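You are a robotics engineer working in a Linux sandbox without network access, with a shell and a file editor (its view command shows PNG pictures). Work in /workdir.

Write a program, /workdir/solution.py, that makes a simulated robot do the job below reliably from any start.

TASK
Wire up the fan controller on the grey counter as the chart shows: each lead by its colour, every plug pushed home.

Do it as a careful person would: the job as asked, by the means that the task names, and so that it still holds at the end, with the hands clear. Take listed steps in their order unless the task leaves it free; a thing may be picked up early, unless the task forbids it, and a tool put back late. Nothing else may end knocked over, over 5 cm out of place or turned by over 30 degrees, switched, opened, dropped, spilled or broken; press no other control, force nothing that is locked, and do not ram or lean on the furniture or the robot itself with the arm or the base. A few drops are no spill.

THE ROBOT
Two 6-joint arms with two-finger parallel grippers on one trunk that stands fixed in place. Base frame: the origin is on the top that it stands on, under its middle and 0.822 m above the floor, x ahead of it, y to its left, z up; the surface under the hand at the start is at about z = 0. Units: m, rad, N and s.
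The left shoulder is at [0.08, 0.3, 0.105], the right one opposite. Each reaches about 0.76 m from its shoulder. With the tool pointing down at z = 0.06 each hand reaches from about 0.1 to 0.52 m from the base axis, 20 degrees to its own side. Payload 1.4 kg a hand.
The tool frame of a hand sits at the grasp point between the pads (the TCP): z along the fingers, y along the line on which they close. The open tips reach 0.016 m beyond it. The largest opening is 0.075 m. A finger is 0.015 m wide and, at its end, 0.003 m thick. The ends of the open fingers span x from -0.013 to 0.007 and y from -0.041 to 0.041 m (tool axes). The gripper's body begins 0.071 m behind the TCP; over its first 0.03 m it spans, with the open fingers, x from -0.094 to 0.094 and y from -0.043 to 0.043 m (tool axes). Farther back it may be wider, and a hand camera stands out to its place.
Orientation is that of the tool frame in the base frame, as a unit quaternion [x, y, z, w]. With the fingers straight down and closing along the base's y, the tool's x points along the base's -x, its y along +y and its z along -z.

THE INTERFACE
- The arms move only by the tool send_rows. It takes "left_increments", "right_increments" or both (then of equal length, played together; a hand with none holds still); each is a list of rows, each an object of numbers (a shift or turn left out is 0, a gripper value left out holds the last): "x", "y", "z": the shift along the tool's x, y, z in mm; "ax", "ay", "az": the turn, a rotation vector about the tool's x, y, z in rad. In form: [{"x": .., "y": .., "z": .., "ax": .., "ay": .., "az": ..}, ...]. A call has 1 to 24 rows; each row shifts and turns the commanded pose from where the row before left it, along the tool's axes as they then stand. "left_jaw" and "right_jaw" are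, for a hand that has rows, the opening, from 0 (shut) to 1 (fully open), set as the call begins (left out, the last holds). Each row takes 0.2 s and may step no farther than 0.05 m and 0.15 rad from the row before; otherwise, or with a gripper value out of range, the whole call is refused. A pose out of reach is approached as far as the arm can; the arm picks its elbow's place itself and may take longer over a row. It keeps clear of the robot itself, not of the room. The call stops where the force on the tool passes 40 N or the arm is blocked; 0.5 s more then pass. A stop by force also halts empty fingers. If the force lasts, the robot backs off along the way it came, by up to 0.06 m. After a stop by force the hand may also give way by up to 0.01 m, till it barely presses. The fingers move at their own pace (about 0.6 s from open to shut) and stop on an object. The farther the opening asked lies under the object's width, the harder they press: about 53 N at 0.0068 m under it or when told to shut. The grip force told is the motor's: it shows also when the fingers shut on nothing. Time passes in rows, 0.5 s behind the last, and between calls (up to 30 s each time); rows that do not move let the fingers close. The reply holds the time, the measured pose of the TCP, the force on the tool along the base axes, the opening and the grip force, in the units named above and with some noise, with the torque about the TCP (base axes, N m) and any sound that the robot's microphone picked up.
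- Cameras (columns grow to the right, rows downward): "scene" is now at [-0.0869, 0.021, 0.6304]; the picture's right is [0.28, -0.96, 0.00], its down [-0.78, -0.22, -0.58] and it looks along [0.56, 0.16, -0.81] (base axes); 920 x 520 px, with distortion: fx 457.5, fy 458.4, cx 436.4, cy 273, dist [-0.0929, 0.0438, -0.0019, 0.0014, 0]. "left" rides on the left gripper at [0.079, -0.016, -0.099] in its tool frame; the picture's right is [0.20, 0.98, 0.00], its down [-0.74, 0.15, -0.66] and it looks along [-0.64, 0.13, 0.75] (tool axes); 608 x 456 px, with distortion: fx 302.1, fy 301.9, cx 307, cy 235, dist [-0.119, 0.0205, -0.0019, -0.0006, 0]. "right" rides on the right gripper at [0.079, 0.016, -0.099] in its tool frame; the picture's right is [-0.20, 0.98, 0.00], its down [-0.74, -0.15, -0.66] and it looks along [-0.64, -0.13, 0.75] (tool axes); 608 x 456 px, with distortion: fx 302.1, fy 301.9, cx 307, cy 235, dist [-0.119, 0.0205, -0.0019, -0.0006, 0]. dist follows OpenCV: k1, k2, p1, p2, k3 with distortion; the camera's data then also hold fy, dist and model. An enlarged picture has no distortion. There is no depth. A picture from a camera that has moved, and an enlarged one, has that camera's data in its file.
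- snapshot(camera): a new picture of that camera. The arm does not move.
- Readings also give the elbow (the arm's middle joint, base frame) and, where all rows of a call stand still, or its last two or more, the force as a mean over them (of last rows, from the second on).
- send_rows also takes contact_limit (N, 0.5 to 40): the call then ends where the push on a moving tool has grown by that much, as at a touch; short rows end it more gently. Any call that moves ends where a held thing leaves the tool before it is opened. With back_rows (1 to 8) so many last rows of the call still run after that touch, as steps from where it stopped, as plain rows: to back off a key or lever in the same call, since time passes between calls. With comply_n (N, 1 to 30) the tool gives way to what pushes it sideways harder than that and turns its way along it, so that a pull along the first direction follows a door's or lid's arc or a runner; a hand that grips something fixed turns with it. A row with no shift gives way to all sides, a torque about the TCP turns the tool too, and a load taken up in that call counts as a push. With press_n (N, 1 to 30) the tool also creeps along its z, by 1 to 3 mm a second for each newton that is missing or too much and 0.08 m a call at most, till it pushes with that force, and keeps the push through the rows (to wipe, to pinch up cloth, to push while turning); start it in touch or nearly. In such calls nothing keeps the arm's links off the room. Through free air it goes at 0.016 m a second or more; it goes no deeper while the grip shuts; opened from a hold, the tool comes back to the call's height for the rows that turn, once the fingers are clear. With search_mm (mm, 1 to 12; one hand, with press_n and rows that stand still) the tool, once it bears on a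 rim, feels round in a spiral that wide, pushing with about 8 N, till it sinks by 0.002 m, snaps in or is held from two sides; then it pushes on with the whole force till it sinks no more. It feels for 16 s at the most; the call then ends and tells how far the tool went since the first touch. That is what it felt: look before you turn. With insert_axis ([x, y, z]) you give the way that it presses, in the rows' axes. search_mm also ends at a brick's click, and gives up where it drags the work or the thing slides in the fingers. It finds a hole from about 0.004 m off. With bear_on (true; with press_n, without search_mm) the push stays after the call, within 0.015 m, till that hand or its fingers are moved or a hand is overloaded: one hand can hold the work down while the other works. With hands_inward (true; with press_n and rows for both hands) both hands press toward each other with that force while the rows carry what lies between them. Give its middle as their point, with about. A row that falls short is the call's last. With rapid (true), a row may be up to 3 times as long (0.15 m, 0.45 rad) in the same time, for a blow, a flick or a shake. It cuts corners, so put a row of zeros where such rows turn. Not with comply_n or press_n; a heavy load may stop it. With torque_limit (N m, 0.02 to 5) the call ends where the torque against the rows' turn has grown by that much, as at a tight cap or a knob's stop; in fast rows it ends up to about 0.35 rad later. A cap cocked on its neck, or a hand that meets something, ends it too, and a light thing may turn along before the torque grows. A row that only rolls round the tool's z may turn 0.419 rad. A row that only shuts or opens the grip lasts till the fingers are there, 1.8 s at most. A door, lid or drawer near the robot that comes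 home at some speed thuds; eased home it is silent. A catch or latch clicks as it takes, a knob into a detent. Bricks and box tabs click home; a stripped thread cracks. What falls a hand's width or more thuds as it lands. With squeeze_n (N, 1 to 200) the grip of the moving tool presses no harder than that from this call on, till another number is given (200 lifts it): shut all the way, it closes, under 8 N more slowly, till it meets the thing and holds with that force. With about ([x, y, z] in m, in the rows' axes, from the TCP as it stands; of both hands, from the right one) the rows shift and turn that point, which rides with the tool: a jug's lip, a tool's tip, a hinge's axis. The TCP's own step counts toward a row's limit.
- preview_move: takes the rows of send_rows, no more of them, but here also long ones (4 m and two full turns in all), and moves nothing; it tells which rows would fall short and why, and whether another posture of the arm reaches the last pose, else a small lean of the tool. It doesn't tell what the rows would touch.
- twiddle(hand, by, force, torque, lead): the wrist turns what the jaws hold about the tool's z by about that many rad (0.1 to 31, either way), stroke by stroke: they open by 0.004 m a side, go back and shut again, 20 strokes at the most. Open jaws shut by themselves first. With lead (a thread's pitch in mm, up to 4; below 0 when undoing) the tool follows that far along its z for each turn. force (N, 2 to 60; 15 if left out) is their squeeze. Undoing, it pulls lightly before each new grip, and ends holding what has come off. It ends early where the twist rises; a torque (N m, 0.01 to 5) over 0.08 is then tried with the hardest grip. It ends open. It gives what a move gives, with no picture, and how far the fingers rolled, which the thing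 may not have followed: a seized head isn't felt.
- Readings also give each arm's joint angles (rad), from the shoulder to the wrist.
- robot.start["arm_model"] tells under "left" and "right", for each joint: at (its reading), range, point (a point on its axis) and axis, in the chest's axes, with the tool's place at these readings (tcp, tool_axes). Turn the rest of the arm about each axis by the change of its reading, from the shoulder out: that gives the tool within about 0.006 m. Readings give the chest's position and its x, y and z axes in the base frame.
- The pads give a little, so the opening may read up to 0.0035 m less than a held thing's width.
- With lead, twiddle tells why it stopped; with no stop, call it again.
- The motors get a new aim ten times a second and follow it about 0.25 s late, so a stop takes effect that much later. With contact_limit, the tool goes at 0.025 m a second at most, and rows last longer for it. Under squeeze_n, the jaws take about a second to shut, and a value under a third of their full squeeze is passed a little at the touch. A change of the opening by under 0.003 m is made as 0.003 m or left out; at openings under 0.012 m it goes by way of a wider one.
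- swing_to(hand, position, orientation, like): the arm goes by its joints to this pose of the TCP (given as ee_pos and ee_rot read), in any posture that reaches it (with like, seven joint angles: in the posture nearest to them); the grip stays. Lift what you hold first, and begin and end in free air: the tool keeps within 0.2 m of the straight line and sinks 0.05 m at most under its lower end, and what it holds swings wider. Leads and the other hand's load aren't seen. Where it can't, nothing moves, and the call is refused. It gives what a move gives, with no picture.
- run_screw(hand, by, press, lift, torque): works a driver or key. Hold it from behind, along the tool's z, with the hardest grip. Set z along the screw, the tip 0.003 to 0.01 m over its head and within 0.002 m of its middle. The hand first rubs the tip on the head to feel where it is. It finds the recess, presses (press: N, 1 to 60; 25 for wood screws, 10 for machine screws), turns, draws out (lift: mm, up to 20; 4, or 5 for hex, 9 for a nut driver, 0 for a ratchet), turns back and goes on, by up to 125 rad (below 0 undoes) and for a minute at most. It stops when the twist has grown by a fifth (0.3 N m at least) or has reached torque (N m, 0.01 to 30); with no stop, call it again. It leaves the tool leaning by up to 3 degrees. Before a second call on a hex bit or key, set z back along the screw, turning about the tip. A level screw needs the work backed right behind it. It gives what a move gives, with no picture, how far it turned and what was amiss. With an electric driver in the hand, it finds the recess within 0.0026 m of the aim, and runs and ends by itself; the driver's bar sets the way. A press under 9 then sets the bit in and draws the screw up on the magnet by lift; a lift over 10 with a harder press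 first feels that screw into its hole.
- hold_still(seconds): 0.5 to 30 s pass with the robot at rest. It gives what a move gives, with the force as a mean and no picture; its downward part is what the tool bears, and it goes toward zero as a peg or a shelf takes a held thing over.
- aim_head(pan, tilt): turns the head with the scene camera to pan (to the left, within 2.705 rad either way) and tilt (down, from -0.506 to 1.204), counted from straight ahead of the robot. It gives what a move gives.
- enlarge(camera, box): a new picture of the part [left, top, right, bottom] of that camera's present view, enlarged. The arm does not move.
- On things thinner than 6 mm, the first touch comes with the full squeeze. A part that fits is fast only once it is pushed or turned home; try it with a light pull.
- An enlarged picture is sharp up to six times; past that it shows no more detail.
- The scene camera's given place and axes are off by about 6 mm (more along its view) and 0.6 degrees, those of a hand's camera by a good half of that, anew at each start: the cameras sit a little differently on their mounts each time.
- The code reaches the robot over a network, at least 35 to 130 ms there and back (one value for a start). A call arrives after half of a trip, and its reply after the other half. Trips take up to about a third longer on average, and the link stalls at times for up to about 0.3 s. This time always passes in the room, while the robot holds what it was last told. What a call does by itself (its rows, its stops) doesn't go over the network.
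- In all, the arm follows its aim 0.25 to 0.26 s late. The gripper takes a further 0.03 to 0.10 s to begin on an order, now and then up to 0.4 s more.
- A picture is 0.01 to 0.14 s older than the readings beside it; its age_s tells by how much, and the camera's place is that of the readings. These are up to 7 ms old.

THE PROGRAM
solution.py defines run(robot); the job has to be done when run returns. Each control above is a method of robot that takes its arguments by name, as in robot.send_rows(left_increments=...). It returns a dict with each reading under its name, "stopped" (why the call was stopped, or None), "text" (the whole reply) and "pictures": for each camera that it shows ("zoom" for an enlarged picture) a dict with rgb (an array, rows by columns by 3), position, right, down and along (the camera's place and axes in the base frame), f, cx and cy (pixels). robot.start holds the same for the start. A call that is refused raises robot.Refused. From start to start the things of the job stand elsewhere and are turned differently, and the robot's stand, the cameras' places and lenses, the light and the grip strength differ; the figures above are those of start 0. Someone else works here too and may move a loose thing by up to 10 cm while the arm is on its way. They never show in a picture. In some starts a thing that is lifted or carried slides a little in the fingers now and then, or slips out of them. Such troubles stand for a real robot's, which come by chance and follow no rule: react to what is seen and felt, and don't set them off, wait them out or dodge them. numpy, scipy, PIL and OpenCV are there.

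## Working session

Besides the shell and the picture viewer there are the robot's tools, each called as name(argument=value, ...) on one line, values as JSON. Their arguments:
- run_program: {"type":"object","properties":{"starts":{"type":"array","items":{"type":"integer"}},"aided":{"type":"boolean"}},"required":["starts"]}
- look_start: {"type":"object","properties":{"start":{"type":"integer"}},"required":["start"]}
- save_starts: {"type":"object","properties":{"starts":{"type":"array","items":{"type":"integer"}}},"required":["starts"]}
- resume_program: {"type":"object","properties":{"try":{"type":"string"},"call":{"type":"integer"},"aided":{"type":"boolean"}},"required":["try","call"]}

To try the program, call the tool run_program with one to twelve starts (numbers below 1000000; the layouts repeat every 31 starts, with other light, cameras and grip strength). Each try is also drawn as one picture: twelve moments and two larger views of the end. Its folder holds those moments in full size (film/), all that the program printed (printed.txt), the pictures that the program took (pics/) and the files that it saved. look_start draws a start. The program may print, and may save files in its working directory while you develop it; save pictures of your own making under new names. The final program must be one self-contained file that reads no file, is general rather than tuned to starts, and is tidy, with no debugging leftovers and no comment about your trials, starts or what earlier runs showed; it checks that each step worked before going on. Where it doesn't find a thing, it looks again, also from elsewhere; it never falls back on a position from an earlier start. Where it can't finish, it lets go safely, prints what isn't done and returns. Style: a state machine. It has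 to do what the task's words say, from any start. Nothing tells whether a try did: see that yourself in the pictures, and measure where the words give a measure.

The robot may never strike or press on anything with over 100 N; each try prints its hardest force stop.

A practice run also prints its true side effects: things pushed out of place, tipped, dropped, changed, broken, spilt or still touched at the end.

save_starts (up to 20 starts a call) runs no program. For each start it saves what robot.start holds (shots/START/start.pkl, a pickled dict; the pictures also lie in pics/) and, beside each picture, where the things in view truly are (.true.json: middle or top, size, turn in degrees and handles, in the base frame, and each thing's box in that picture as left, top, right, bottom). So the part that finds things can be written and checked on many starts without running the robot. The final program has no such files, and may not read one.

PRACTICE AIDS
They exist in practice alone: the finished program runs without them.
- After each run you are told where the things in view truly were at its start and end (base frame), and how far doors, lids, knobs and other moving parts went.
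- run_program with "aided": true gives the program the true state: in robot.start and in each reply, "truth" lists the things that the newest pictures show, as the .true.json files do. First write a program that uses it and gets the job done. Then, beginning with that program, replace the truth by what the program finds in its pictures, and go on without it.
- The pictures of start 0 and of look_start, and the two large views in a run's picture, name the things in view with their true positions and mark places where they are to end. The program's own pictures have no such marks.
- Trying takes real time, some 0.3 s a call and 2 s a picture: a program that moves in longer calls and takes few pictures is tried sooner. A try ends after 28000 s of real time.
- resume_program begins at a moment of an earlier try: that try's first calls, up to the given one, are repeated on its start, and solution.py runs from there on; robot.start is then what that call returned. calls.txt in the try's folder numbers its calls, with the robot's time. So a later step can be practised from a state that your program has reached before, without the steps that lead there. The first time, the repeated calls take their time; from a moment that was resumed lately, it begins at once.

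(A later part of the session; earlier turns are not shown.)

```bash
cd /workdir && cat dev/parts/30_arm.py dev/parts/40_world.py
```

```text
# --------------------------------------------------------------------------- the arms

def enlarge(robot, camera, box):
    reply = robot.enlarge(camera=camera, box=[int(round(edge)) for edge in box])
    return View.of(reply["pictures"]["zoom"])


class Arm:
    """One arm: its readings, the pose that it was last told, and its hand camera."""

    def __init__(self, robot, hand):
        self.robot, self.hand = robot, hand
        self.heard = ""
        self.read(robot.start)
        self.told = self.place, self.axes
        picture = robot.start["pictures"][hand]
        lens = View.of(picture)
        self.lens = View(lens.rgb, (lens.origin - self.place) @ self.axes, lens.axes @ self.axes, lens.focal, lens.centre)
        self.grey = None
        self.offsets = []  # places as the scene camera gave them, and how far off this hand found them
        self.parked = False

    def read(self, reply):
        hand, side = self.hand, SIDE[self.hand]
        self.place = np.array(reply[hand + "_ee_pos"], float)
        self.axes = Rotation.from_quat(reply[hand + "_ee_rot"]).as_matrix()
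        self.force = np.array(reply[hand + "_wrist_force"], float)
        self.opening = reply[hand + "_gripper_width"]
        angles = reply[hand + "_joint angles"]
        self.joints = np.array([-side * angles[0], angles[1], angles[3], angles[4],
                                -side * (angles[5] - np.pi / 2), -side * angles[6]])
        self.stopped = reply.get("stopped")
        self.heard += "".join(line for line in reply.get("text", "").splitlines() if line.startswith("heard"))

    @property
    def posture(self):
        """The joint angles that the arm was last told."""
        joints = inverse(self.hand, *self.told, -0.5)
        return self.joints if joints is None else joints

    def play(self, poses, step, rest=0, opening=None, **options):
        """Leads the tool along straight lines through poses; False if it was stopped or fell short."""
        if opening is not None:
            options[self.hand + "_jaw"] = opening / FULL_OPENING
        path = [self.told]
        for place, axes in poses:
            start, start_axes = path[-1]
            turn = Rotation.from_matrix(start_axes.T @ axes).as_rotvec()
            count = int(np.ceil(max(norm(place - start) / step, norm(turn) / 0.14)))
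            path += [(start + (place - start) * part, start_axes @ Rotation.from_rotvec(turn * part).as_matrix())
                     for part in np.arange(1, count + 1) / max(count, 1)]
        path += path[-1:] * rest
        return all(self.send(path[first:first + 25], options) for first in range(0, len(path) - 1, 24))

    def send(self, path, options):
        rows = [dict(zip(("x", "y", "z", "ax", "ay", "az"), map(float, [
            *(end[0] - start[0]) @ start[1] * 1000, *Rotation.from_matrix(start[1].T @ end[1]).as_rotvec()])))
                for start, end in zip(path, path[1:])]
        reply = self.robot.send_rows(**{self.hand + "_increments": rows}, **options)
        self.read(reply)
        self.told, self.parked = path[-1], False
        if "out of reach" in reply["text"]:
            self.told = self.place, self.axes
            return False
        if self.stopped:
            named = re.search(r"stopped in row (\d+)", reply["text"])
            row = max(int(named[1]), 1) if named else len(rows)
            (start, _), (end, axes) = path[row - 1:row + 1]
            line = unit(end - start)
            self.told = end + line * (line @ (self.place - end)), axes
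        return not self.stopped

    def shift(self, offset, turn=np.eye(3), step=0.02, **options):
        """Shifts and turns the told pose (base axes)."""
        return self.play([(self.told[0] + offset, turn @ self.told[1])], step, **options)

    def grip(self, opening, **options):
        self.play([], 1, rest=4, opening=opening, **options)

    def touch(self, depth, limit=3.0):
        """Sinks until the hand meets something; False if it met nothing."""
        self.shift(-depth * UP, step=0.003, contact_limit=limit)
        return bool(self.stopped)

    def follow(self, postures, step=0.03, **options):
        """Goes through postures along straight lines of the joints."""
        poses = []
        for start, end in zip([self.posture, *postures], postures):
            for count in range(1, 200):
                leg = [forward(self.hand, start + (end - start) * part / count) for part in range(count + 1)]
                if all(norm(a[0] - b[0]) < step and np.trace(a[1].T @ b[1]) > 1 + 2 * np.cos(0.13)
                       for a, b in zip(leg, leg[1:])):
                    break
            poses += leg[1:]
        return self.play(poses, step, **options)

    def solve(self, place, axes):
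        joints = inverse(self.hand, place, axes, -0.05)
        if joints is None:
            raise Setback("the place is out of reach")
        return joints

    def settle(self, offset, turn=np.eye(3)):
        """Shifts and turns the tool finely: each joint arrives as if the hand sank, so that it always lags alike."""
        place, axes = self.told[0] + offset, turn @ self.told[1]
        joints = self.solve(place, axes)
        rising = self.solve(place + 0.006 * UP, axes) - joints
        run_up = np.where(rising < -1e-6, -1, 1) * np.maximum(abs(rising), 2.5 * JOINT_LAG)
        return self.follow([joints + run_up, joints], step=0.004, rest=2)

    def bear(self, place, axes, point, force):
        """Goes toward a pose with the soft wrist braced for a downward push of a point of the tool."""
        joints = self.solve(place, axes)
        joints[3:] -= force * jacobian(self.hand, joints, point)[2, 3:] / WRIST_STIFFNESS
        return self.follow([joints], step=0.003, rest=1)

    def own_place(self, place):
        """Where this arm's readings will put a place that the scene camera gave."""
        weights = [1 / (0.05 ** 2 + norm(place - seen) ** 2) for seen, _ in self.offsets]
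        return place + sum(weight * offset for weight, (_, offset) in zip(weights, self.offsets)) / (5 + sum(weights))

    def holds_plug(self):
        return 0.0075 < self.opening < 0.0135

    def look(self, point, width):
        """An enlargement round a point (tool frame), that many of the camera's pixels wide; a view in the tool frame."""
        size = np.array(self.lens.rgb.shape[1::-1], float)
        half = size * min(width / size[0], 1) / 2
        middle = np.clip(self.lens.project(point), half, size - half)
        view = enlarge(self.robot, self.hand, [*(middle - half), *(middle + half)])
        return View(view.rgb, self.lens.origin, self.lens.axes, view.focal, view.centre)

    def in_base(self, view, axes):
        return View(view.rgb, self.place + axes @ view.origin, view.axes @ axes.T, view.focal, view.centre)

    def look_at(self, point, width):
        return self.in_base(self.look((point - self.place) @ self.axes, width), self.axes)

    def calibrate(self):
        """Finds the hand camera's true place and the counter's colour in it, over three backgrounds."""
        side, views, greys = SIDE[self.hand], [], []
        for x, y in ((0.30, 0.28), (0.27, 0.26), (0.24, 0.24), (0.27, 0.20), (0.30, 0.16)):
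            place, axes = np.array([x, y * side, 0.13]), tool_axes(-side * 1.9, 0.15)
            self.follow([self.solve(place, axes)], opening=FULL_OPENING)
            views.append(self.look(PINCH, 270))
            greys.append(np.median(views[-1].rgb[:150].reshape(-1, 3), axis=0))
            if len(views) >= 2:
                origin, score = fit_hand_camera(views)
                if score > 0.55:
                    self.lens.origin = origin
                    break
        self.grey = np.median(greys, axis=0)


# --------------------------------------------------------------------------- the counter

@dataclass
class Plug:
    """A loose plug: the middle of its body and the direction of its pin."""
    centre: np.ndarray
    axis: np.ndarray
    score: float = 1.0

    @property
    def heading(self):
        return bearing(self.axis)

    def grasp(self, tilt, flipped=False):
        """The tool pose that takes it with the pin toward the camera's side, or away from it if flipped."""
        axes = tool_axes(self.heading + np.pi * flipped, tilt)
        pinch = self.centre - self.axis * (0 if flipped else REACH - BODY / 2)
        return pinch - axes @ PINCH, axes


class Counter:
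    """What the scene camera knows: the devices, the seated plugs and the loose leads."""

    def __init__(self, robot):
        self.robot = robot
        self.origin = self.axes = self.view = self.grey = self.lens = None
        self.fixed_colours, self.maps, self.seated = {}, {}, {}

    def to_base(self, points):
        return self.origin + np.asarray(points, float) @ self.axes.T

    def to_panel(self, points):
        return (np.asarray(points, float) - self.origin) @ self.axes

    def socket(self, name):
        return self.to_base([*SOCKETS[name], TOP])

    def walls(self):
        """Points along the upper edges of the cases, each with the direction into its wall."""
        for x0, x1, y0, y1, top in CASES:
            for x in np.linspace(x0 + 0.022, x1 - 0.022, 3):
                yield self.to_base([x, y0, top]), self.axes[:, 1]
                yield self.to_base([x, y1, top]), -self.axes[:, 1]
            for y in np.linspace(y0 + 0.022, y1 - 0.022, 7):
                yield self.to_base([x1, y, top]), -self.axes[:, 0]

    def aim(self, pan, tilt):
        self.robot.aim_head(pan=pan, tilt=tilt)
        self.lens = View.of(self.robot.snapshot(camera="scene")["pictures"]["scene"])

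    def photograph(self):
        """Takes the working area in four enlargements."""
        corners = self.lens.project([[0.05, 0.62, 0], [0.6, 0.62, TOP], [0.6, -0.36, TOP], [0.05, -0.25, 0]])
        low, high = np.maximum(corners.min(axis=0), 0), np.minimum(corners.max(axis=0), self.lens.rgb.shape[1::-1])
        size = (high - low) * 0.51
        self.view = stitch([enlarge(self.robot, "scene", [*corner, *(corner + size)])
                            for corner in product(*zip(low, high - size))])
        bare = lattice(np.linspace(0.1, 0.45, 40), np.linspace(-0.2, 0.2, 40), [0])
        self.grey = np.median(sample(self.view.rgb, self.view.project(bare[:, None]))[:, 0], axis=0)
        self.maps = {}

    def find_devices(self):
        self.photograph()
        place, turn, score = fit_panel(self.view)
        if score < 0.45:
            return False
        self.origin, self.axes = np.array([*place, 0]), about(2, turn)
        devices = self.cover(np.vstack([CASES, TABS, BACKDROP]), 0.004)
        self.fixed_colours = {
            colour: cv2.dilate((devices & (self.view.colour_map(colour, self.grey) > 0.3)).astype(np.uint8),
                               np.ones((3, 3), np.uint8)) > 0 for colour in PIN_LENGTH}
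        return True

    def cover(self, blocks, margin):
        """The pixels of the scene picture that show these blocks."""
        image = np.zeros(self.view.rgb.shape[:2], np.uint8)
        for x0, x1, y0, y1, top in blocks:
            corners = list(product((x0 - margin, x1 + margin), (y0 - margin, y1 + margin), (0, top + margin)))
            cv2.fillConvexPoly(image, cv2.convexHull(self.view.project(self.to_base(corners)).astype(np.int32)), 1)
        return image > 0

    def colour_map(self, colour):
        if colour not in self.maps:
            self.maps[colour] = self.view.colour_map(colour, self.grey) * ~self.fixed_colours[colour]
        return self.maps[colour]

    def support_height(self, point):
        x, y, _ = self.to_panel(point)
        return max([0.0] + [top for x0, x1, y0, y1, top in CASES if x0 < x < x1 and y0 < y < y1])

    def resting_place(self, pixel):
        """Where the sight line through a pixel first comes within a plug's radius of the counter or a case."""
        points = np.array([self.view.at_height(pixel, height) for height in np.linspace(TOP + 0.006, 0.006, 21)])
        meets = block_distance(self.to_panel(points), CASES) < 0.0062
        point = points[meets.argmax() if meets.any() else -1]
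        on_counter = 0 < point[0] < self.origin[0] + 0.27 and -0.45 < point[1] < 0.68
        return point if on_counter and block_distance(point, ROBOT_FEET) > 0 else None

    def loose_plugs(self, colour):
        found = find_plugs(self.view, self.colour_map(colour), self.resting_place)
        standing = [self.view.project(self.socket(name) + BODY / 2 * UP)
                    for name, seated in self.seated.items() if seated == colour]
        return [Plug(centre, axis, score) for score, centre, axis in found
                if all(norm(self.view.project(centre) - pixel) > 0.012 * self.view.scale(centre) for pixel in standing)]

    def clutter(self, colours):
        """A function that gives the distance of points on the counter from the nearest of these leads."""
        xs, ys = np.arange(-0.05, 0.65, 0.002), np.arange(-0.5, 0.75, 0.002)
        pixels = self.view.project(np.stack(np.broadcast_arrays(xs[:, None], ys, 0.003), axis=-1))
        leads = sample(np.max([self.colour_map(colour) for colour in colours], axis=0), pixels) > 0.6
        distance = cv2.distanceTransform((~leads).astype(np.uint8), cv2.DIST_L2, 3) * 0.002
        return lambda points: sample(distance, (np.atleast_2d(points)[:, None, 1::-1] - [ys[0], xs[0]]) / 0.002)[:, 0]

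    def clearance(self, place, axes, opening=PICK_OPENING, apart_from=None):
        """The hand's distance from the devices, the seated plugs and the robot's own feet."""
        centres, radii = hand_balls(place, axes, opening)
        standing = [(x - 0.006, x + 0.006, y - 0.006, y + 0.006, TOP + 0.045)
                    for x, y in (SOCKETS[name] for name in self.seated if name != apart_from)]
        distance = np.minimum(block_distance(self.to_panel(centres), np.vstack([CASES, BACKDROP, *standing])),
                              block_distance(centres, ROBOT_FEET))
        return (distance - radii).min()

    def arch_distance(self, place, axes):
        """The hand's distance from the arches that the finished leads make."""
        part = np.linspace(0, np.pi, 30)[:, None]
        arches = [self.socket(start) + (self.socket(end) - self.socket(start)) * (1 - np.cos(part)) / 2
                  + (0.04 + 0.15 * np.sin(part)) * UP for _, start, end in WIRING if {start, end} <= set(self.seated)]
        centres, radii = hand_balls(place, axes, PICK_OPENING)
        return min(((norm(arch[:, None] - centres, axis=-1) - radii).min() for arch in arches), default=1.0)

    def route(self, hand, postures, heed_arches):
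        """A way through postures at the lowest height that clears everything."""
        def room(joints):
            place, axes = forward(hand, joints)
            return min(self.clearance(place, axes), self.arch_distance(place, axes) if heed_arches else 1)

        level = [start + (end - start) * part for start, end in zip(postures, postures[1:])
                 for part in np.linspace(0, 1, 7)]
        for height in (0.08, 0.11, 0.14, 0.17, 0.20) + (0.23, 0.26) * heed_arches:
            way = [at_height(hand, joints, height) for joints in level]
            if all(room(joints) > 0.025 for joints in way[1:-1]):
                break
        return [*way, postures[-1]]
```

```bash
cd /workdir && cat dev/parts/50_job.py
```

```text
# --------------------------------------------------------------------------- the job

class Held:
    """A plug in the fingers (tool frame)."""

    def __init__(self, colour, pose, score):
        self.pose, self.score, self.reach, self.angle = pose, score, pose[0], pose[3]
        (self.front,), (self.axis,) = held_pose(pose[None])
        self.length = self.reach + PIN_LENGTH[colour]
        self.tip = self.front + PIN_LENGTH[colour] * self.axis

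    def standoff(self, lean):
        """How far the pinch is from a wall that the plug leans on: by its tip, its front or its side."""
        return max(along * np.sin(lean) + radius
                   for along, radius in ((self.length, 0.0018), (self.reach, CORNER_RADIUS), (0.014, CORNER_RADIUS)))


@dataclass
class Plan:
    """How a plug is to be taken, and where to lay it down if it cannot go straight to its socket."""
    cost: float
    plug: Plug
    hand: str
    tilt: float
    flipped: bool = False
    rest: Plug = None


class Job:
    """The state machine: each state is a method that returns the next one."""

    def __init__(self, robot):
        self.robot = robot
        self.arms = {hand: Arm(robot, hand) for hand in SIDE}
        self.counter = Counter(robot)
        self.attempts = dict.fromkeys(SOCKETS, 0)
        self.colour = self.socket = self.other_end = None
        self.plan = self.arm = self.held = self.ring = self.level = None
        self.seating_hands, self.turnings, self.approaches = {}, 0, 0

    def run(self):
        state = self.prepare
        while state:
            try:
                state = state()
            except (Setback, self.robot.Refused) as trouble:
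                print(f"{self.colour} lead, {self.socket}: {trouble}")
                state = self.recover

    # ---- moving about

    def travel(self, *goals, **options):
        """Takes the working arm through postures, over everything that stands between them."""
        arm = self.arm
        way = self.counter.route(arm.hand, [arm.posture, *goals], not arm.holds_plug())
        if not arm.follow(way[1:] if arm.parked else way, **options):
            raise Setback("the arm was stopped on its way")

    def park(self, arm):
        """Takes an arm out of the scene camera's sight."""
        if not arm.parked:
            arm.parked = arm.follow([at_height(arm.hand, arm.posture, max(arm.place[2], 0.24)), PARK[arm.hand]], step=0.045)

    # ---- planning

    def can_take(self, hand, plug, tilt, flipped=False):
        place, axes = plug.grasp(tilt, flipped)
        return (inverse(hand, place, axes, 0.08) is not None and inverse(hand, place + 0.05 * UP, axes, 0.05) is not None
                and self.counter.clearance(place, axes) > (0.002 if plug.centre[2] > TOP else 0.004))

    def insertions(self, hand, tilts, margin):
        """Cost, heading and tilt of the ways for this arm to work at the present socket, the best first."""
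        socket, options = self.counter.socket(self.socket), []
        home = bearing(shoulder(hand) - socket)
        for turn, tilt in product(np.linspace(-0.8, 0.8, 9), tilts):
            axes = tool_axes(home + turn, -tilt)
            place = socket + REACH * UP - axes @ PINCH
            room = min(self.counter.clearance(place + 0.01 * UP, axes), 0.02)
            if room > margin / 2 and inverse(hand, place + 0.02 * UP - margin * direction(home), axes, 0.1) is not None:
                room += min(self.counter.arch_distance(place, axes), 0.03)
                options.append((0.01 * abs(turn) + 0.06 * tilt - room, home + turn, tilt))
        return sorted(options)

    def wall(self):
        """The best case wall for turning the held plug: a point of its edge, the way into it and the tool's tilt."""
        arm, counter, options = self.arm, self.counter, []
        socket = counter.socket(self.socket)
        least = np.clip(self.held.angle - GREATEST_LEAN, INSERT_TILTS[1], STEEPEST_TILT)
        for (edge, inward), tilt in product(counter.walls(), np.linspace(least, STEEPEST_TILT, 4)):
            axes = tool_axes(bearing(inward), -tilt)
            start, end = (edge + 0.012 * UP + along * inward - axes @ PINCH for along in (-0.04, 0))
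            if (any(inverse(arm.hand, place, axes, 0.1) is None for place in (start, start + 0.035 * UP, end))
                    or min(counter.clearance(place + 0.01 * UP, axes, 0.012) for place in (start, end)) < 0.01
                    or self.other_end in counter.seated and norm(edge - counter.socket(self.other_end)) > TETHER + 0.02):
                continue
            detour = norm(edge - arm.place) + 2 * norm(edge - socket)
            options.append((detour + 0.5 * tilt - 8 * min(counter.arch_distance(end, axes), 0.03), edge, inward, tilt))
        if not options:
            raise Setback("there is no wall to stand the plug up against")
        return min(options, key=lambda option: option[0])[1:]

    def spots(self):
        """Places on the open counter that the present lead can reach, and a measure of the clutter there."""
        counter = self.counter
        grid = lattice(np.arange(0.10, 0.50, 0.025), np.arange(-0.35, 0.58, 0.025), [0.006])
        blocks = np.vstack([CASES, TABS, BACKDROP])
        free = (block_distance(counter.to_panel(grid), blocks) > 0.035) & (block_distance(grid, ROBOT_FEET) > 0.04)
        if self.other_end in counter.seated:
            free &= norm(grid - counter.socket(self.other_end), axis=1) < TETHER - 0.04
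        return grid[free], counter.clutter([colour for colour in PIN_LENGTH if colour != self.colour])

    def resting_poses(self, plug):
        """Places and directions for a plug to be laid down in, the cheapest first."""
        spots, clutter = self.spots()
        options = []
        for heading in np.radians(np.arange(0, 360, 15)):
            axis = direction(heading)
            crowding = np.max([ramp(clutter(spots + along * axis), 0.02, 0.008)
                               for along in (0.02, 0, -0.02, -0.04)], axis=0)
            costs = norm(spots - plug.centre, axis=1) + 0.06 * abs(wrap(heading - plug.heading)) + 0.15 * crowding
            options += [(cost, Plug(spot, axis)) for cost, spot in zip(costs, spots)]
        return sorted(options, key=lambda option: option[0])

    def lay_plan(self, plug, hand, tilt, flipped, poses):
        """The cheapest way for this hand to lay a plug where it can be taken for seating; None if there is none."""
        def ready(option):
            return any(all(self.can_take(other, Plug(option.centre, direction(option.heading + turn)), PICK_TILTS[1])
                           for turn in (0, 0.3, -0.3)) for other in self.seating_hands)

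        return next((Plan(0.5 + cost, plug, hand, tilt, flipped, option) for cost, option in poses
                     if self.can_take(hand, option, tilt, flipped) and ready(option)), None)

    def plans(self, plug):
        """Ways to get this plug into a hand that can seat it."""
        def best_tilt(hand, tilts, flipped):
            return next((tilt for tilt in tilts if self.can_take(hand, plug, tilt, flipped)), None)

        found = [Plan(cost + 0.3 * (PICK_TILTS[0] - tilt), plug, hand, tilt)
                 for hand, cost in self.seating_hands.items() if (tilt := best_tilt(hand, PICK_TILTS, False)) is not None]
        if not found:
            poses = self.resting_poses(plug)
            found = [self.lay_plan(plug, hand, tilt, flipped, poses) for hand, flipped in product(SIDE, (False, True))
                     if (tilt := best_tilt(hand, np.radians([0, 15, -15, 30, -30]), flipped)) is not None]
        return [plan for plan in found if plan]

    # ---- looking with the hand camera

    def sight_plug(self, expected, width, tolerance, depth_doubt):
        """The loose plug near the expected one."""
        view = self.arm.look_at(expected.centre, width)
        found = find_plugs(view, view.colour_map(self.colour, self.arm.grey),
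                           lambda pixel: view.at_height(pixel, expected.centre[2]), depth_doubt)
        near = [Plug(centre, direction(bearing(axis)), score) for score, centre, axis in found
                if score > 0.65 and norm(centre - expected.centre) < tolerance]
        return min(near, default=None, key=lambda plug: norm(plug.centre - expected.centre) - 0.1 * plug.score)

    def sight_held(self, usual, doubt, width=170):
        """Fits the plug in the fingers in a close picture, which it returns."""
        arm = self.arm
        if not arm.holds_plug():
            raise Setback("the plug has left the fingers")
        view = arm.look(held_pose(usual[None] + [0.003, 0, 0, 0, 0, 0])[0][0], width)
        mask = view.colour_map(self.colour, arm.grey)
        fit = fit_held_plug(view, mask, self.colour, usual, doubt)
        if fit[1] < 0.9:
            other = fit_held_plug(view, mask, self.colour, usual, DOUBT_SLIPPED)
            fit = other if other[1] > fit[1] + 0.1 else fit
        self.held = Held(self.colour, *fit)
        if self.held.score < 0.35:
            raise Setback("the plug is not properly in the fingers")
        return view

    def sight_socket(self, reach=0.005, width=170, levelling=True):
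        """Fits the held plug and the socket's ring in one picture; the ring's face also tells the true vertical."""
        arm = self.arm
        view = self.sight_held(self.held.pose, DOUBT_FIRM, width)
        hidden = np.zeros(view.rgb.shape[:2], np.uint8)
        corners = np.hstack(held_corners(view, self.held.pose[None], (0, BODY)))[0]
        cv2.fillConvexPoly(hidden, cv2.convexHull(corners.astype(np.int32)), 1)
        ring, up, score = fit_ring(arm.in_base(view, self.axes), self.ring, reach, cv2.dilate(hidden, np.ones((7, 7))) > 0)
        if score < 0.4:
            raise Setback("the socket is not seen under the plug")
        righting = turn_between(up, UP) if levelling else np.eye(3)
        self.ring, self.level = arm.place + righting @ (ring - arm.place), righting @ self.level

    @property
    def axes(self):
        """The tool's true axes."""
        return self.level @ self.arm.axes

    @property
    def to_hole(self):
        """The way from the pin's tip to the middle of the socket's face."""
        return self.ring - self.arm.place - self.axes @ self.held.tip

    @property
    def depth(self):
        return self.to_hole[2]

    @property
    def miss(self):
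        return norm(self.to_hole[:2])

    @property
    def lean(self):
        """How far the pin points from straight into the socket."""
        return np.arcsin(norm((self.axes @ self.held.axis)[:2]))

    # ---- states

    def prepare(self):
        for arm in self.arms.values():
            arm.calibrate()
            self.park(arm)
        for pan, tilt in ((0.28, 0.98), (0.2, 0.9), (0.36, 1.04)):
            self.counter.aim(pan, tilt)
            if self.counter.find_devices():
                return self.survey
        print("Not done: the controller and its devices were not found.")
        return None

    def survey(self):
        """Chooses the next empty socket, finds a plug for it and decides how to take it."""
        empty = [(colour, socket, other) for colour, *ends in WIRING for socket, other in (ends, ends[::-1])
                 if socket not in self.counter.seated and self.attempts[socket] < 12]
        if not empty:
            return self.finish
        self.colour, self.socket, self.other_end = empty[0]
        self.attempts[self.socket] += 1
        for arm in self.arms.values():
            self.park(arm)
        costs = {hand: ways[0][0] for hand in SIDE if (ways := self.insertions(hand, INSERT_TILTS, 0.012))}
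        self.seating_hands = {hand: 5 * extra for hand in costs if (extra := costs[hand] - min(costs.values())) < 0.02}
        self.counter.photograph()
        plugs = self.counter.loose_plugs(self.colour)[:1 if self.other_end in self.counter.seated else 2]
        plans = [plan for plug in plugs if plug.score > 0.65 for plan in self.plans(plug)]
        if not plans:
            raise Setback("no plug lies where a hand can take it")
        self.plan = min(plans, key=lambda plan: plan.cost - min(plan.plug.score, 0.9))
        self.arm, self.held, self.turnings = self.arms[self.plan.hand], None, 0
        return self.pick

    def pick(self):
        """Comes down over the plug in steps, looking each time, and takes it near its rear end."""
        arm, plan = self.arm, self.plan
        plug = Plug(arm.own_place(plan.plug.centre), direction(plan.plug.heading))
        place, axes = plug.grasp(plan.tilt, plan.flipped)
        self.travel(arm.solve(place + 0.05 * UP, axes), opening=PICK_OPENING)
        for height, width, tolerance in ((0.022, 380, 0.05), (0.012, 220, 0.025)):
            plug = self.sight_plug(plug, width, tolerance, 0.004)
            if plug is None:
                raise Setback("the plug is not where it was")
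            place, axes = plug.grasp(plan.tilt, plan.flipped)
            arm.shift((place - arm.place) * [1, 1, 0], axes @ arm.axes.T)
            if not arm.shift(place + height * UP - arm.place, axes @ arm.axes.T, step=0.01):
                raise Setback("the hand cannot get to the plug")
        for _ in range(3):
            arm.touch(0.03)
            ground = min(centre[2] - radius for centre, radius in zip(*hand_balls(arm.place, arm.axes, PICK_OPENING)))
            plug = self.sight_plug(Plug(np.array([*plug.centre[:2], ground + RADIUS]), plug.axis), 200, 0.02, 0.001) or plug
            place, axes = plug.grasp(plan.tilt, plan.flipped)
            error = (place - arm.place) * [1, 1, 0]
            if abs(error @ plug.axis) < 0.003 and norm(error) < 0.005 and abs(axes[:, 1] @ arm.axes[:, 0]) < 0.2:
                break
            arm.shift(0.012 * UP)
            arm.shift((place - arm.place) * [1, 1, 0], about(2, wrap(bearing(axes[:, 1]) - bearing(arm.axes[:, 1]))))
        arm.grip(0, squeeze_n=FIRM_GRIP)
        if not arm.holds_plug():
            raise Setback("the fingers missed the plug")
        offset = plug.centre - plan.plug.centre
        if norm(offset) < 0.03:
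            arm.offsets.append((plan.plug.centre, offset))
        arm.shift(0.04 * UP, step=0.01)
        if plan.rest:
            return self.lay_down
        self.sight_held(np.array([REACH - 0.002, -0.002, 0, np.pi / 2 - plan.tilt, 0, 0]), DOUBT_TAKEN)
        return self.stand

    def lay_down(self):
        """Puts the plug where a hand can take it for seating."""
        arm, plan = self.arm, self.plan
        place, axes = plan.rest.grasp(plan.tilt, plan.flipped)
        self.travel(arm.solve(place + 0.04 * UP, axes))
        arm.shift(-0.018 * UP)
        arm.touch(0.04)
        arm.grip(PICK_OPENING)
        arm.shift(0.05 * UP, step=0.01)
        return self.survey

    def stand(self):
        """Leads the plug against a case's wall in a light grip, which swings it upright in the fingers."""
        arm, held = self.arm, self.held
        least = min(tilt for _, _, tilt in self.insertions(arm.hand, INSERT_TILTS, 0.012))
        if held.angle < min(least + 0.35, STEEPEST_TILT + 0.1):
            return self.carry
        self.turnings += 1
        if self.turnings > 4:
            raise Setback("the plug does not turn in the fingers")
        edge, inward, tilt = self.wall()
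        angle, axes = max(least + 0.12, tilt - 0.35), tool_axes(bearing(inward), -tilt)
        place = arm.own_place(edge) + 0.011 * UP - axes @ PINCH - (held.standoff(held.angle - tilt) + 0.016) * inward
        self.travel(arm.solve(place + 0.035 * UP, axes))
        arm.shift(-0.035 * UP, rest=1)
        for _ in range(5):
            before = arm.place
            arm.shift(0.008 * inward, step=0.004, rest=1)
            if (arm.place - before) @ inward < 0.004:
                break
        goal = (arm.place + arm.axes @ PINCH) @ inward + held.standoff(held.angle - tilt) - held.standoff(angle - tilt) + 0.002
        arm.grip(0, squeeze_n=LIGHT_GRIP)
        for rise in (0.003, 0, 0, 0, 0):
            missing = goal - (arm.place + arm.axes @ PINCH) @ inward
            if missing < 0.0008:
                break
            arm.shift(min(missing, 0.016) * inward + rise * UP, step=0.003, rest=2)
        arm.grip(0, squeeze_n=FIRM_GRIP)
        clear = arm.place - 0.008 * inward
        arm.play([(clear, axes), (clear + 0.035 * UP, axes)], 0.01)
        print("aimed", np.degrees([angle, tilt]).round(), self.counter.to_panel(edge).round(3))
        self.sight_held(np.array([*held.pose[:3], angle, *held.pose[4:]]), DOUBT_TAKEN)
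        return self.stand

    def carry(self):
        """Brings the plug over its socket."""
        arm, counter = self.arm, self.counter
        self.ring, self.level, self.approaches = arm.own_place(counter.socket(self.socket)), np.eye(3), 0
        ways = self.insertions(arm.hand, [self.held.angle], 0)
        if not ways:
            raise Setback("the socket is out of reach with this grip")
        axes = tool_axes(ways[0][1], -self.held.angle)
        self.travel(arm.solve(self.ring + 0.03 * UP - axes @ self.held.tip, axes))
        arm.settle(-0.012 * UP)
        self.sight_socket(0.022, 300)
        arm.offsets.append((counter.socket(self.socket), self.ring - counter.socket(self.socket)))
        return self.aim

    def aim(self):
        """Brings the pin's tip over the hole and sets the plug straight."""
        arm = self.arm
        self.approaches += 1
        if self.approaches > 6:
            raise Setback("the plug does not go in")
        for count in range(7):
            straight = self.lean < 0.025 + 0.005 * count
            if count and straight and self.miss < 0.0007 + 0.0001 * count and -0.007 < self.depth < -0.001:
                break
            turn = np.eye(3) if straight else turn_between(self.axes @ self.held.axis, -UP)
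            arm.settle(self.ring + 0.004 * UP - arm.place - turn @ self.axes @ self.held.tip, turn)
            self.sight_socket()
        return self.push

    def push(self):
        """Pushes the plug home in short steps, hard only once its pin is seen to have entered."""
        arm, length = self.arm, PIN_LENGTH[self.colour]
        (above, axes), resting = arm.told, arm.force[2]
        mouth, arm.heard = above + self.depth * UP, ""
        for step, depth in enumerate(np.arange(0.001, length + 0.02, 0.002)):
            arm.bear(mouth - depth * UP, axes, self.held.tip, max(arm.force[2] - resting + 3, 0) if step else 0)
            force = arm.force[2] - resting
            print(f"{depth * 1000:.0f}:{force:.0f}", "*" * ("snap" in arm.heard), end="")
            if step == 2:
                self.sight_socket(levelling=False)
                if self.depth < 0.0018 or self.miss > 0.002:
                    break
            if arm.stopped or force > (15 if "snap" in arm.heard else 23):
                arm.bear(mouth - (length - 0.002) * UP, axes, self.held.tip, 0)
                self.sight_socket(0.008, levelling=False)
                if self.depth > length - (0.003 if "snap" in arm.heard else 0.0012) and self.miss < 0.003:
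                    self.counter.seated[self.socket] = self.colour
                    print("home", self.socket)
                    return self.release
                break
        print("failed", self.socket)
        for rise in (0.002, 0.008, 0.014):
            arm.play([(above + rise * UP, axes)], 0.003, rest=2)
            self.sight_socket(0.008, levelling=False)
            if self.depth < -0.002:
                break
        return self.aim if self.held.angle < STEEPEST_TILT + 0.1 else self.stand

    def release(self):
        arm = self.arm
        arm.grip(PICK_OPENING)
        arm.shift(-0.08 * arm.axes[:, 2], step=0.01, contact_limit=5)
        return self.survey

    def recover(self):
        """Lifts the hand clear; a plug that it still holds goes back on the open counter."""
        arm, plan = self.arm, self.plan
        if not arm or arm.parked:
            return self.survey
        if arm.holds_plug() and not plan.rest:
            arm.grip(0, squeeze_n=FIRM_GRIP)
            arm.shift(0.04 * UP, step=0.005)
            here = Plug(arm.place * [1, 1, 0], direction(bearing(arm.axes[:, 0])))
            self.plan = self.lay_plan(here, arm.hand, PICK_TILTS[0], False, self.resting_poses(here))
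            if self.plan:
                return self.lay_down
        arm.grip(PICK_OPENING, squeeze_n=FIRM_GRIP)
        arm.shift(0.04 * UP, step=0.01)
        return self.survey

    def finish(self):
        for arm in self.arms.values():
            self.park(arm)
        missing = [socket for socket in SOCKETS if socket not in self.counter.seated]
        print("Not done: no plug is home in " + ", ".join(missing) if missing else "All twelve plugs are home.")
        return None


def run(robot):
    Job(robot).run()
```

```bash
cd /workdir && cat dev/dbg.py dev/fits.py dev/build.sh dev/l.sh; cat solution.py; ls dev runs | head -90
```

```text
"""dev-only tracing: wraps sol's functions, writes log.txt and overlay jpgs into the run folder."""
import time; T0=time.time()
import sys,os,pickle,functools,traceback; sys.path.insert(0,'/workdir/dev')
import numpy as np, cv2, sol
from sol import *
np.set_printoptions(precision=1,suppress=True,linewidth=200)
class G: n=0; calls=0; t=0; job=None; log=None; truth=None; state=''; shots=True; stop=None
def L(*a): print('%4d %4.0f %4.0f'%(G.calls,G.t,time.time()-T0),*a,file=G.log,flush=True)
def mm(v): return np.round(np.asarray(v)*1000,1)
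def bgr(V): return np.ascontiguousarray(np.clip(V.rgb,0,255)[:,:,::-1].astype(np.uint8))
def save(im,tag):
    G.n+=1; os.makedirs('dbg',exist_ok=True); cv2.imwrite('dbg/%04d_%s.jpg'%(G.calls,tag),im,[1,88])
def ln(im,a,b,c=(255,0,255)): cv2.line(im,tuple((a*16).astype(int)),tuple((b*16).astype(int)),c,1,cv2.LINE_AA,4)
class Proxy:
    def __init__(s,r): s._r=r; s.start=r.start; s.Refused=r.Refused
    def __getattr__(s,k):
        f=getattr(s._r,k)
        def g(**a):
            rep=f(**a); G.calls+=1; G.t=rep.get('time',G.t)
            if 'truth' in rep: G.truth=rep['truth']
            if k in('send_rows','swing_to'):
                h=a.get('hand') or ('left' if 'left_increments' in a else 'right')
                ex=[l[:110] for l in rep['text'].split('\n') if not l.startswith(('left_','right_','chest','head pan','time','left joints','right joints'))]
                o={x:(round(v,3) if isinstance(v,float) else v) for x,v in a.items() if not x.endswith('ments') and x not in('hand','position','orientation','like')}
                L('     .',k[:5],h[0],len(a.get(h+'_increments',[])),o or '','p',mm(rep[h+'_ee_pos']),'F',np.array(rep[h+'_wrist_force']),'w',mm(rep[h+'_gripper_width']),ex or '')
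            return rep
        return g
def hook(obj,name,after):
    f=getattr(obj,name)
    @functools.wraps(f)
    def g(*a,**k):
        r=f(*a,**k); after(r,*a,**k); return r
    setattr(obj,name,g)
def a_find(r,view,mask,*a,**k):
    im=bgr(view)
    for sc,p,ax in r[:6]:
        u=view.project([p,p+ax*0.03]).astype(int); cv2.arrowedLine(im,tuple(u[0]),tuple(u[1]),(255,0,255),1,tipLength=0.2); cv2.putText(im,'%.2f'%sc,tuple(u[1]),0,0.6,(255,0,255),2)
    L('  plugs',G.job.colour,[(round(float(sc),2),mm(p).round().tolist(),int(np.degrees(bearing(ax))),int(np.degrees(np.arcsin(ax[2])))) for sc,p,ax in r[:3]])
    save(im,'scene' if im.shape[1]>1000 else 'find')
def dump(tag,view,*a):
    os.makedirs('fits',exist_ok=True); pickle.dump((cv2.imencode('.jpg',bgr(view),[1,96])[1],view.origin,view.axes,view.focal,view.centre,G.job.arm.grey,G.job.colour,a),open('fits/%04d_%s.pkl'%(G.calls,tag),'wb'))
def a_held(r,view,mask,colour,*a,**k):
    dump('held',view,a,r); p,s=r[:2]; im=bgr(view); fr,ax=held_pose(p[None])
    A,B=[c[0] for c in ridge_points(view,*held_pose(p[None]),p[5:],(0,BODY))]
    for a,b in [*zip(A,B),*zip(A,A[1:]),*zip(B,B[1:])]: ln(im,a,b)
    cv2.circle(im,tuple(view.project(fr[0]+ax[0]*PIN_LENGTH[colour]).astype(int)),2,(0,255,0),-1)
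    L('  held %.2f'%s,mm(p[:3]),np.degrees([*p[3:5],wrap(6*p[5])/6])); G.im=im; G.imcall=G.calls; save(im,'held')
def a_ring(r,view,guess,*a,**k):
    dump('ring',view,(guess,a[0]),r); c,n,s=r[:3]; im=G.im if G.imcall==G.calls else bgr(view); j=G.job
    for u in view.project(ring_points(c[None],n[None,:2]/n[2],RING_RADIUS))[0]: cv2.circle(im,tuple((u*16).astype(int)),14,(0,0,255),-1,cv2.LINE_AA,4)
    R=turn_between(n,UP); L('  ring %.2f'%s,'moved',mm(R@(c-j.arm.place)+j.arm.place-guess),'to_hole',mm(R@(c-j.arm.place-j.axes@j.held.tip)),'F',j.arm.force,'n',np.degrees(n[:2]),'plug',np.degrees(-(R@j.axes@j.held.axis)[:2])); save(im,'held')
def a_cal(r,views): L('  camera',mm(r[0]),round(r[1],2))
def a_panel(r,view): L('  panel',mm(r[0]),np.degrees(r[1]).round(1),round(r[2],2))
hook(sol,'find_plugs',a_find); hook(sol,'fit_held_plug',a_held); hook(sol,'fit_ring',a_ring); hook(sol,'fit_hand_camera',a_cal); hook(sol,'fit_panel',a_panel)
class Stop(Exception): pass
def state(name):
    f=getattr(Job,name)
    @functools.wraps(f)
    def g(s):
        G.job=s; G.state=name
        if s.counter.origin is not None:
            snap(s,name)
            if G.stop and G.stop(s,name): raise Stop()
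        L('==',name,s.colour,s.socket,s.arm.hand if s.arm else '',*(['tilt %d flip %d'%(np.degrees(s.plan.tilt),s.plan.flipped),(mm(s.plan.rest.centre),int(np.degrees(s.plan.rest.heading))) if s.plan.rest else ''] if name=='pick' else []))
        try: r=f(s)
        except Exception as e:
            L('!!',type(e).__name__,e); raise
        finally:
            if G.shots and name in G.shots: save(bgr(View.of(s.robot.snapshot(camera='scene')['pictures']['scene'])),'after_'+name)
        return r
    setattr(Job,name,g)
for n in 'prepare survey pick lay_down carry back_off stand aim push release recover finish inspect nudge reseat search'.split():
    if hasattr(Job,n): state(n)
def snap(s,name):
    os.makedirs('st',exist_ok=True); c=s.counter
    if getattr(G,'viewid',None)!=id(c.view) and c.view is not None:
        G.viewid=id(c.view); G.viewfile=os.path.abspath('st/view%d.pkl'%G.calls); v=c.view
        pickle.dump(((cv2.imencode('.jpg',bgr(v),[1,95])[1],v.origin,v.axes,v.focal,v.centre),{k:(np.packbits(v),v.shape) for k,v in c.fixed_colours.items()}),open(G.viewfile,'wb'))
    def lite(v): return View(np.zeros(v.rgb.shape[:2]+(0,),np.uint8),v.origin,v.axes,v.focal,v.centre) if isinstance(v,View) else v
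    pickle.dump(dict(calls=G.calls,state=name,hand=s.arm.hand if s.arm else None,view=getattr(G,'viewfile',None),arms={h:{k:lite(v) for k,v in vars(a).items() if k!='robot'} for h,a in s.arms.items()},
        counter={k:lite(v) for k,v in vars(c).items() if k not in('robot','view','maps','fixed_colours')},
        job={k:v for k,v in vars(s).items() if k not in('arms','robot','counter','arm') and not callable(v)}),open('st/%d.pkl'%G.calls,'wb'))
def load_job(robot,resume=None,shots=(),stop=None):
    G.log=open('log.txt','w'); G.shots=shots; G.stop=stop; job=Job.__new__(Job); robot=Proxy(robot)
    if resume:
        run,n=resume; import glob; d=pickle.load(open(glob.glob('/workdir/runs/%s*/st/%d.pkl'%(run,n))[0],'rb')); G.calls=d['calls']
        robot.start=dict(robot.start); robot.start['pictures']=pickle.load(open('/workdir/shots/0/start.pkl','rb'))['pictures']
    job.__init__(robot); G.job=job
    if resume:
        for h,a in job.arms.items(): vars(a).update(d['arms'][h])
        vars(job.counter).update(d['counter']); vars(job).update(d['job']); job.arm=job.arms.get(d.get('hand'))
        if d.get('view'):
            (j,*cam),fixed=pickle.load(open(d['view'],'rb')); job.counter.view=View(cv2.imdecode(j,1)[:,:,::-1].astype(np.float32),*cam)
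        else: fixed=d.get('fixed',{})
        job.counter.fixed_colours={k:np.unpackbits(v)[:s[0]*s[1]].reshape(s)>0 for k,(v,s) in fixed.items()}
        job.prepare=getattr(job,d.get('state','survey'))
    return job
def main(robot,shots=(),stop=None,resume=None):
    job=load_job(robot,resume,shots,stop)
    try: job.run()
    except Stop: print('dev stop')
    except Exception: print(traceback.format_exc()[-1200:])
    print('calls',G.calls,'time',G.t)
def shot(job,tag,point=None,width=200):
    if point is None: V=View.of(job.robot.snapshot(camera='scene')['pictures']['scene'])
    else:
        u=job.counter.lens.project(point); V=enlarge(job.robot,'scene',[u[0]-width/2,u[1]-width*.375,u[0]+width/2,u[1]+width*.375])
    save(bgr(V),tag)
import sys; sys.path.insert(0,'/workdir/dev')
from data import *
np.set_printoptions(precision=2,suppress=True,linewidth=200)
def fit(run,n,tag='held'):
    f=glob.glob('/workdir/runs/%s*/fits/%04d_%s.pkl'%(run,n,tag))[0]; return fitf(f)
def fitf(f):
    j,o,a,fo,c,grey,colour,(args,r)=pickle.load(open(f,'rb'))
    return View(cv2.imdecode(j,1)[:,:,::-1].astype(np.float32),o,a,fo,c),grey,colour,args,r
def draw(view,p,colour):
    im=bgr(view)
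    A,B=[c[0] for c in ridge_points(view,*held_pose(p[None]),p[5:],(0,BODY))]
    for a,b in [*zip(A,B),*zip(A,A[1:]),*zip(B,B[1:])]: cv2.line(im,tuple((a*16).astype(int)),tuple((b*16).astype(int)),(255,0,255),1,cv2.LINE_AA,4)
    return im
#!/bin/bash
cd /workdir; cat dev/parts/*.py > dev/sol.py
#!/bin/sh
# usage: l.sh RUN from to [m]   (m: with move lines)
R=$(ls -d /workdir/runs/$1* | tail -1)
if [ "$4" = m ]; then awk -v a=$2 -v b=$3 '$1>=a && $1<=b' $R/log.txt | cut -c1-${W:-170}
elif [ "$4" = s ]; then awk -v a=$2 -v b=$3 '$1>=a && $1<=b' $R/log.txt | grep -E "==|!!|stopped" | cut -c1-${W:-150}
else awk -v a=$2 -v b=$3 '$1>=a && $1<=b' $R/log.txt | grep -v "^.\{15\}     \." | cut -c1-${W:-170}; fi
import sys; sys.path.insert(0,'/workdir/dev')
import dbg
def run(robot): dbg.main(robot,shots=('release',),stop=lambda j,n:sum(j.attempts.values())>=30)
dev:
__pycache__
build.sh
data.py
dbg.py
fits.py
kin.py
l.sh
mont.py
mot.py
parts
parts_H
rect.py
sol.py
t1.py
t2.py
t3.py
t4.py
t5.py
t6.py
t7.py
v.py
w.py
x1.py

runs:
002_start1
004_start0
005_start0
006_start0
007_start0
008_start0
009_start0
010_start0
011_start0
012_start0
013_start0
014_start0
015_start0
016_start10
016_start17
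016_start23
016_start26
016_start30
016_start5
017_start0
018_start0
019_start0
020_start0
021_start0
022_start0
022_start5
023_start5
024_start0
025_start0
026_start0
027_start0
028_start0
029_start0
030_start0
031_start0
032_start0
033_start0
034_start0
035_start0
036_start0
```

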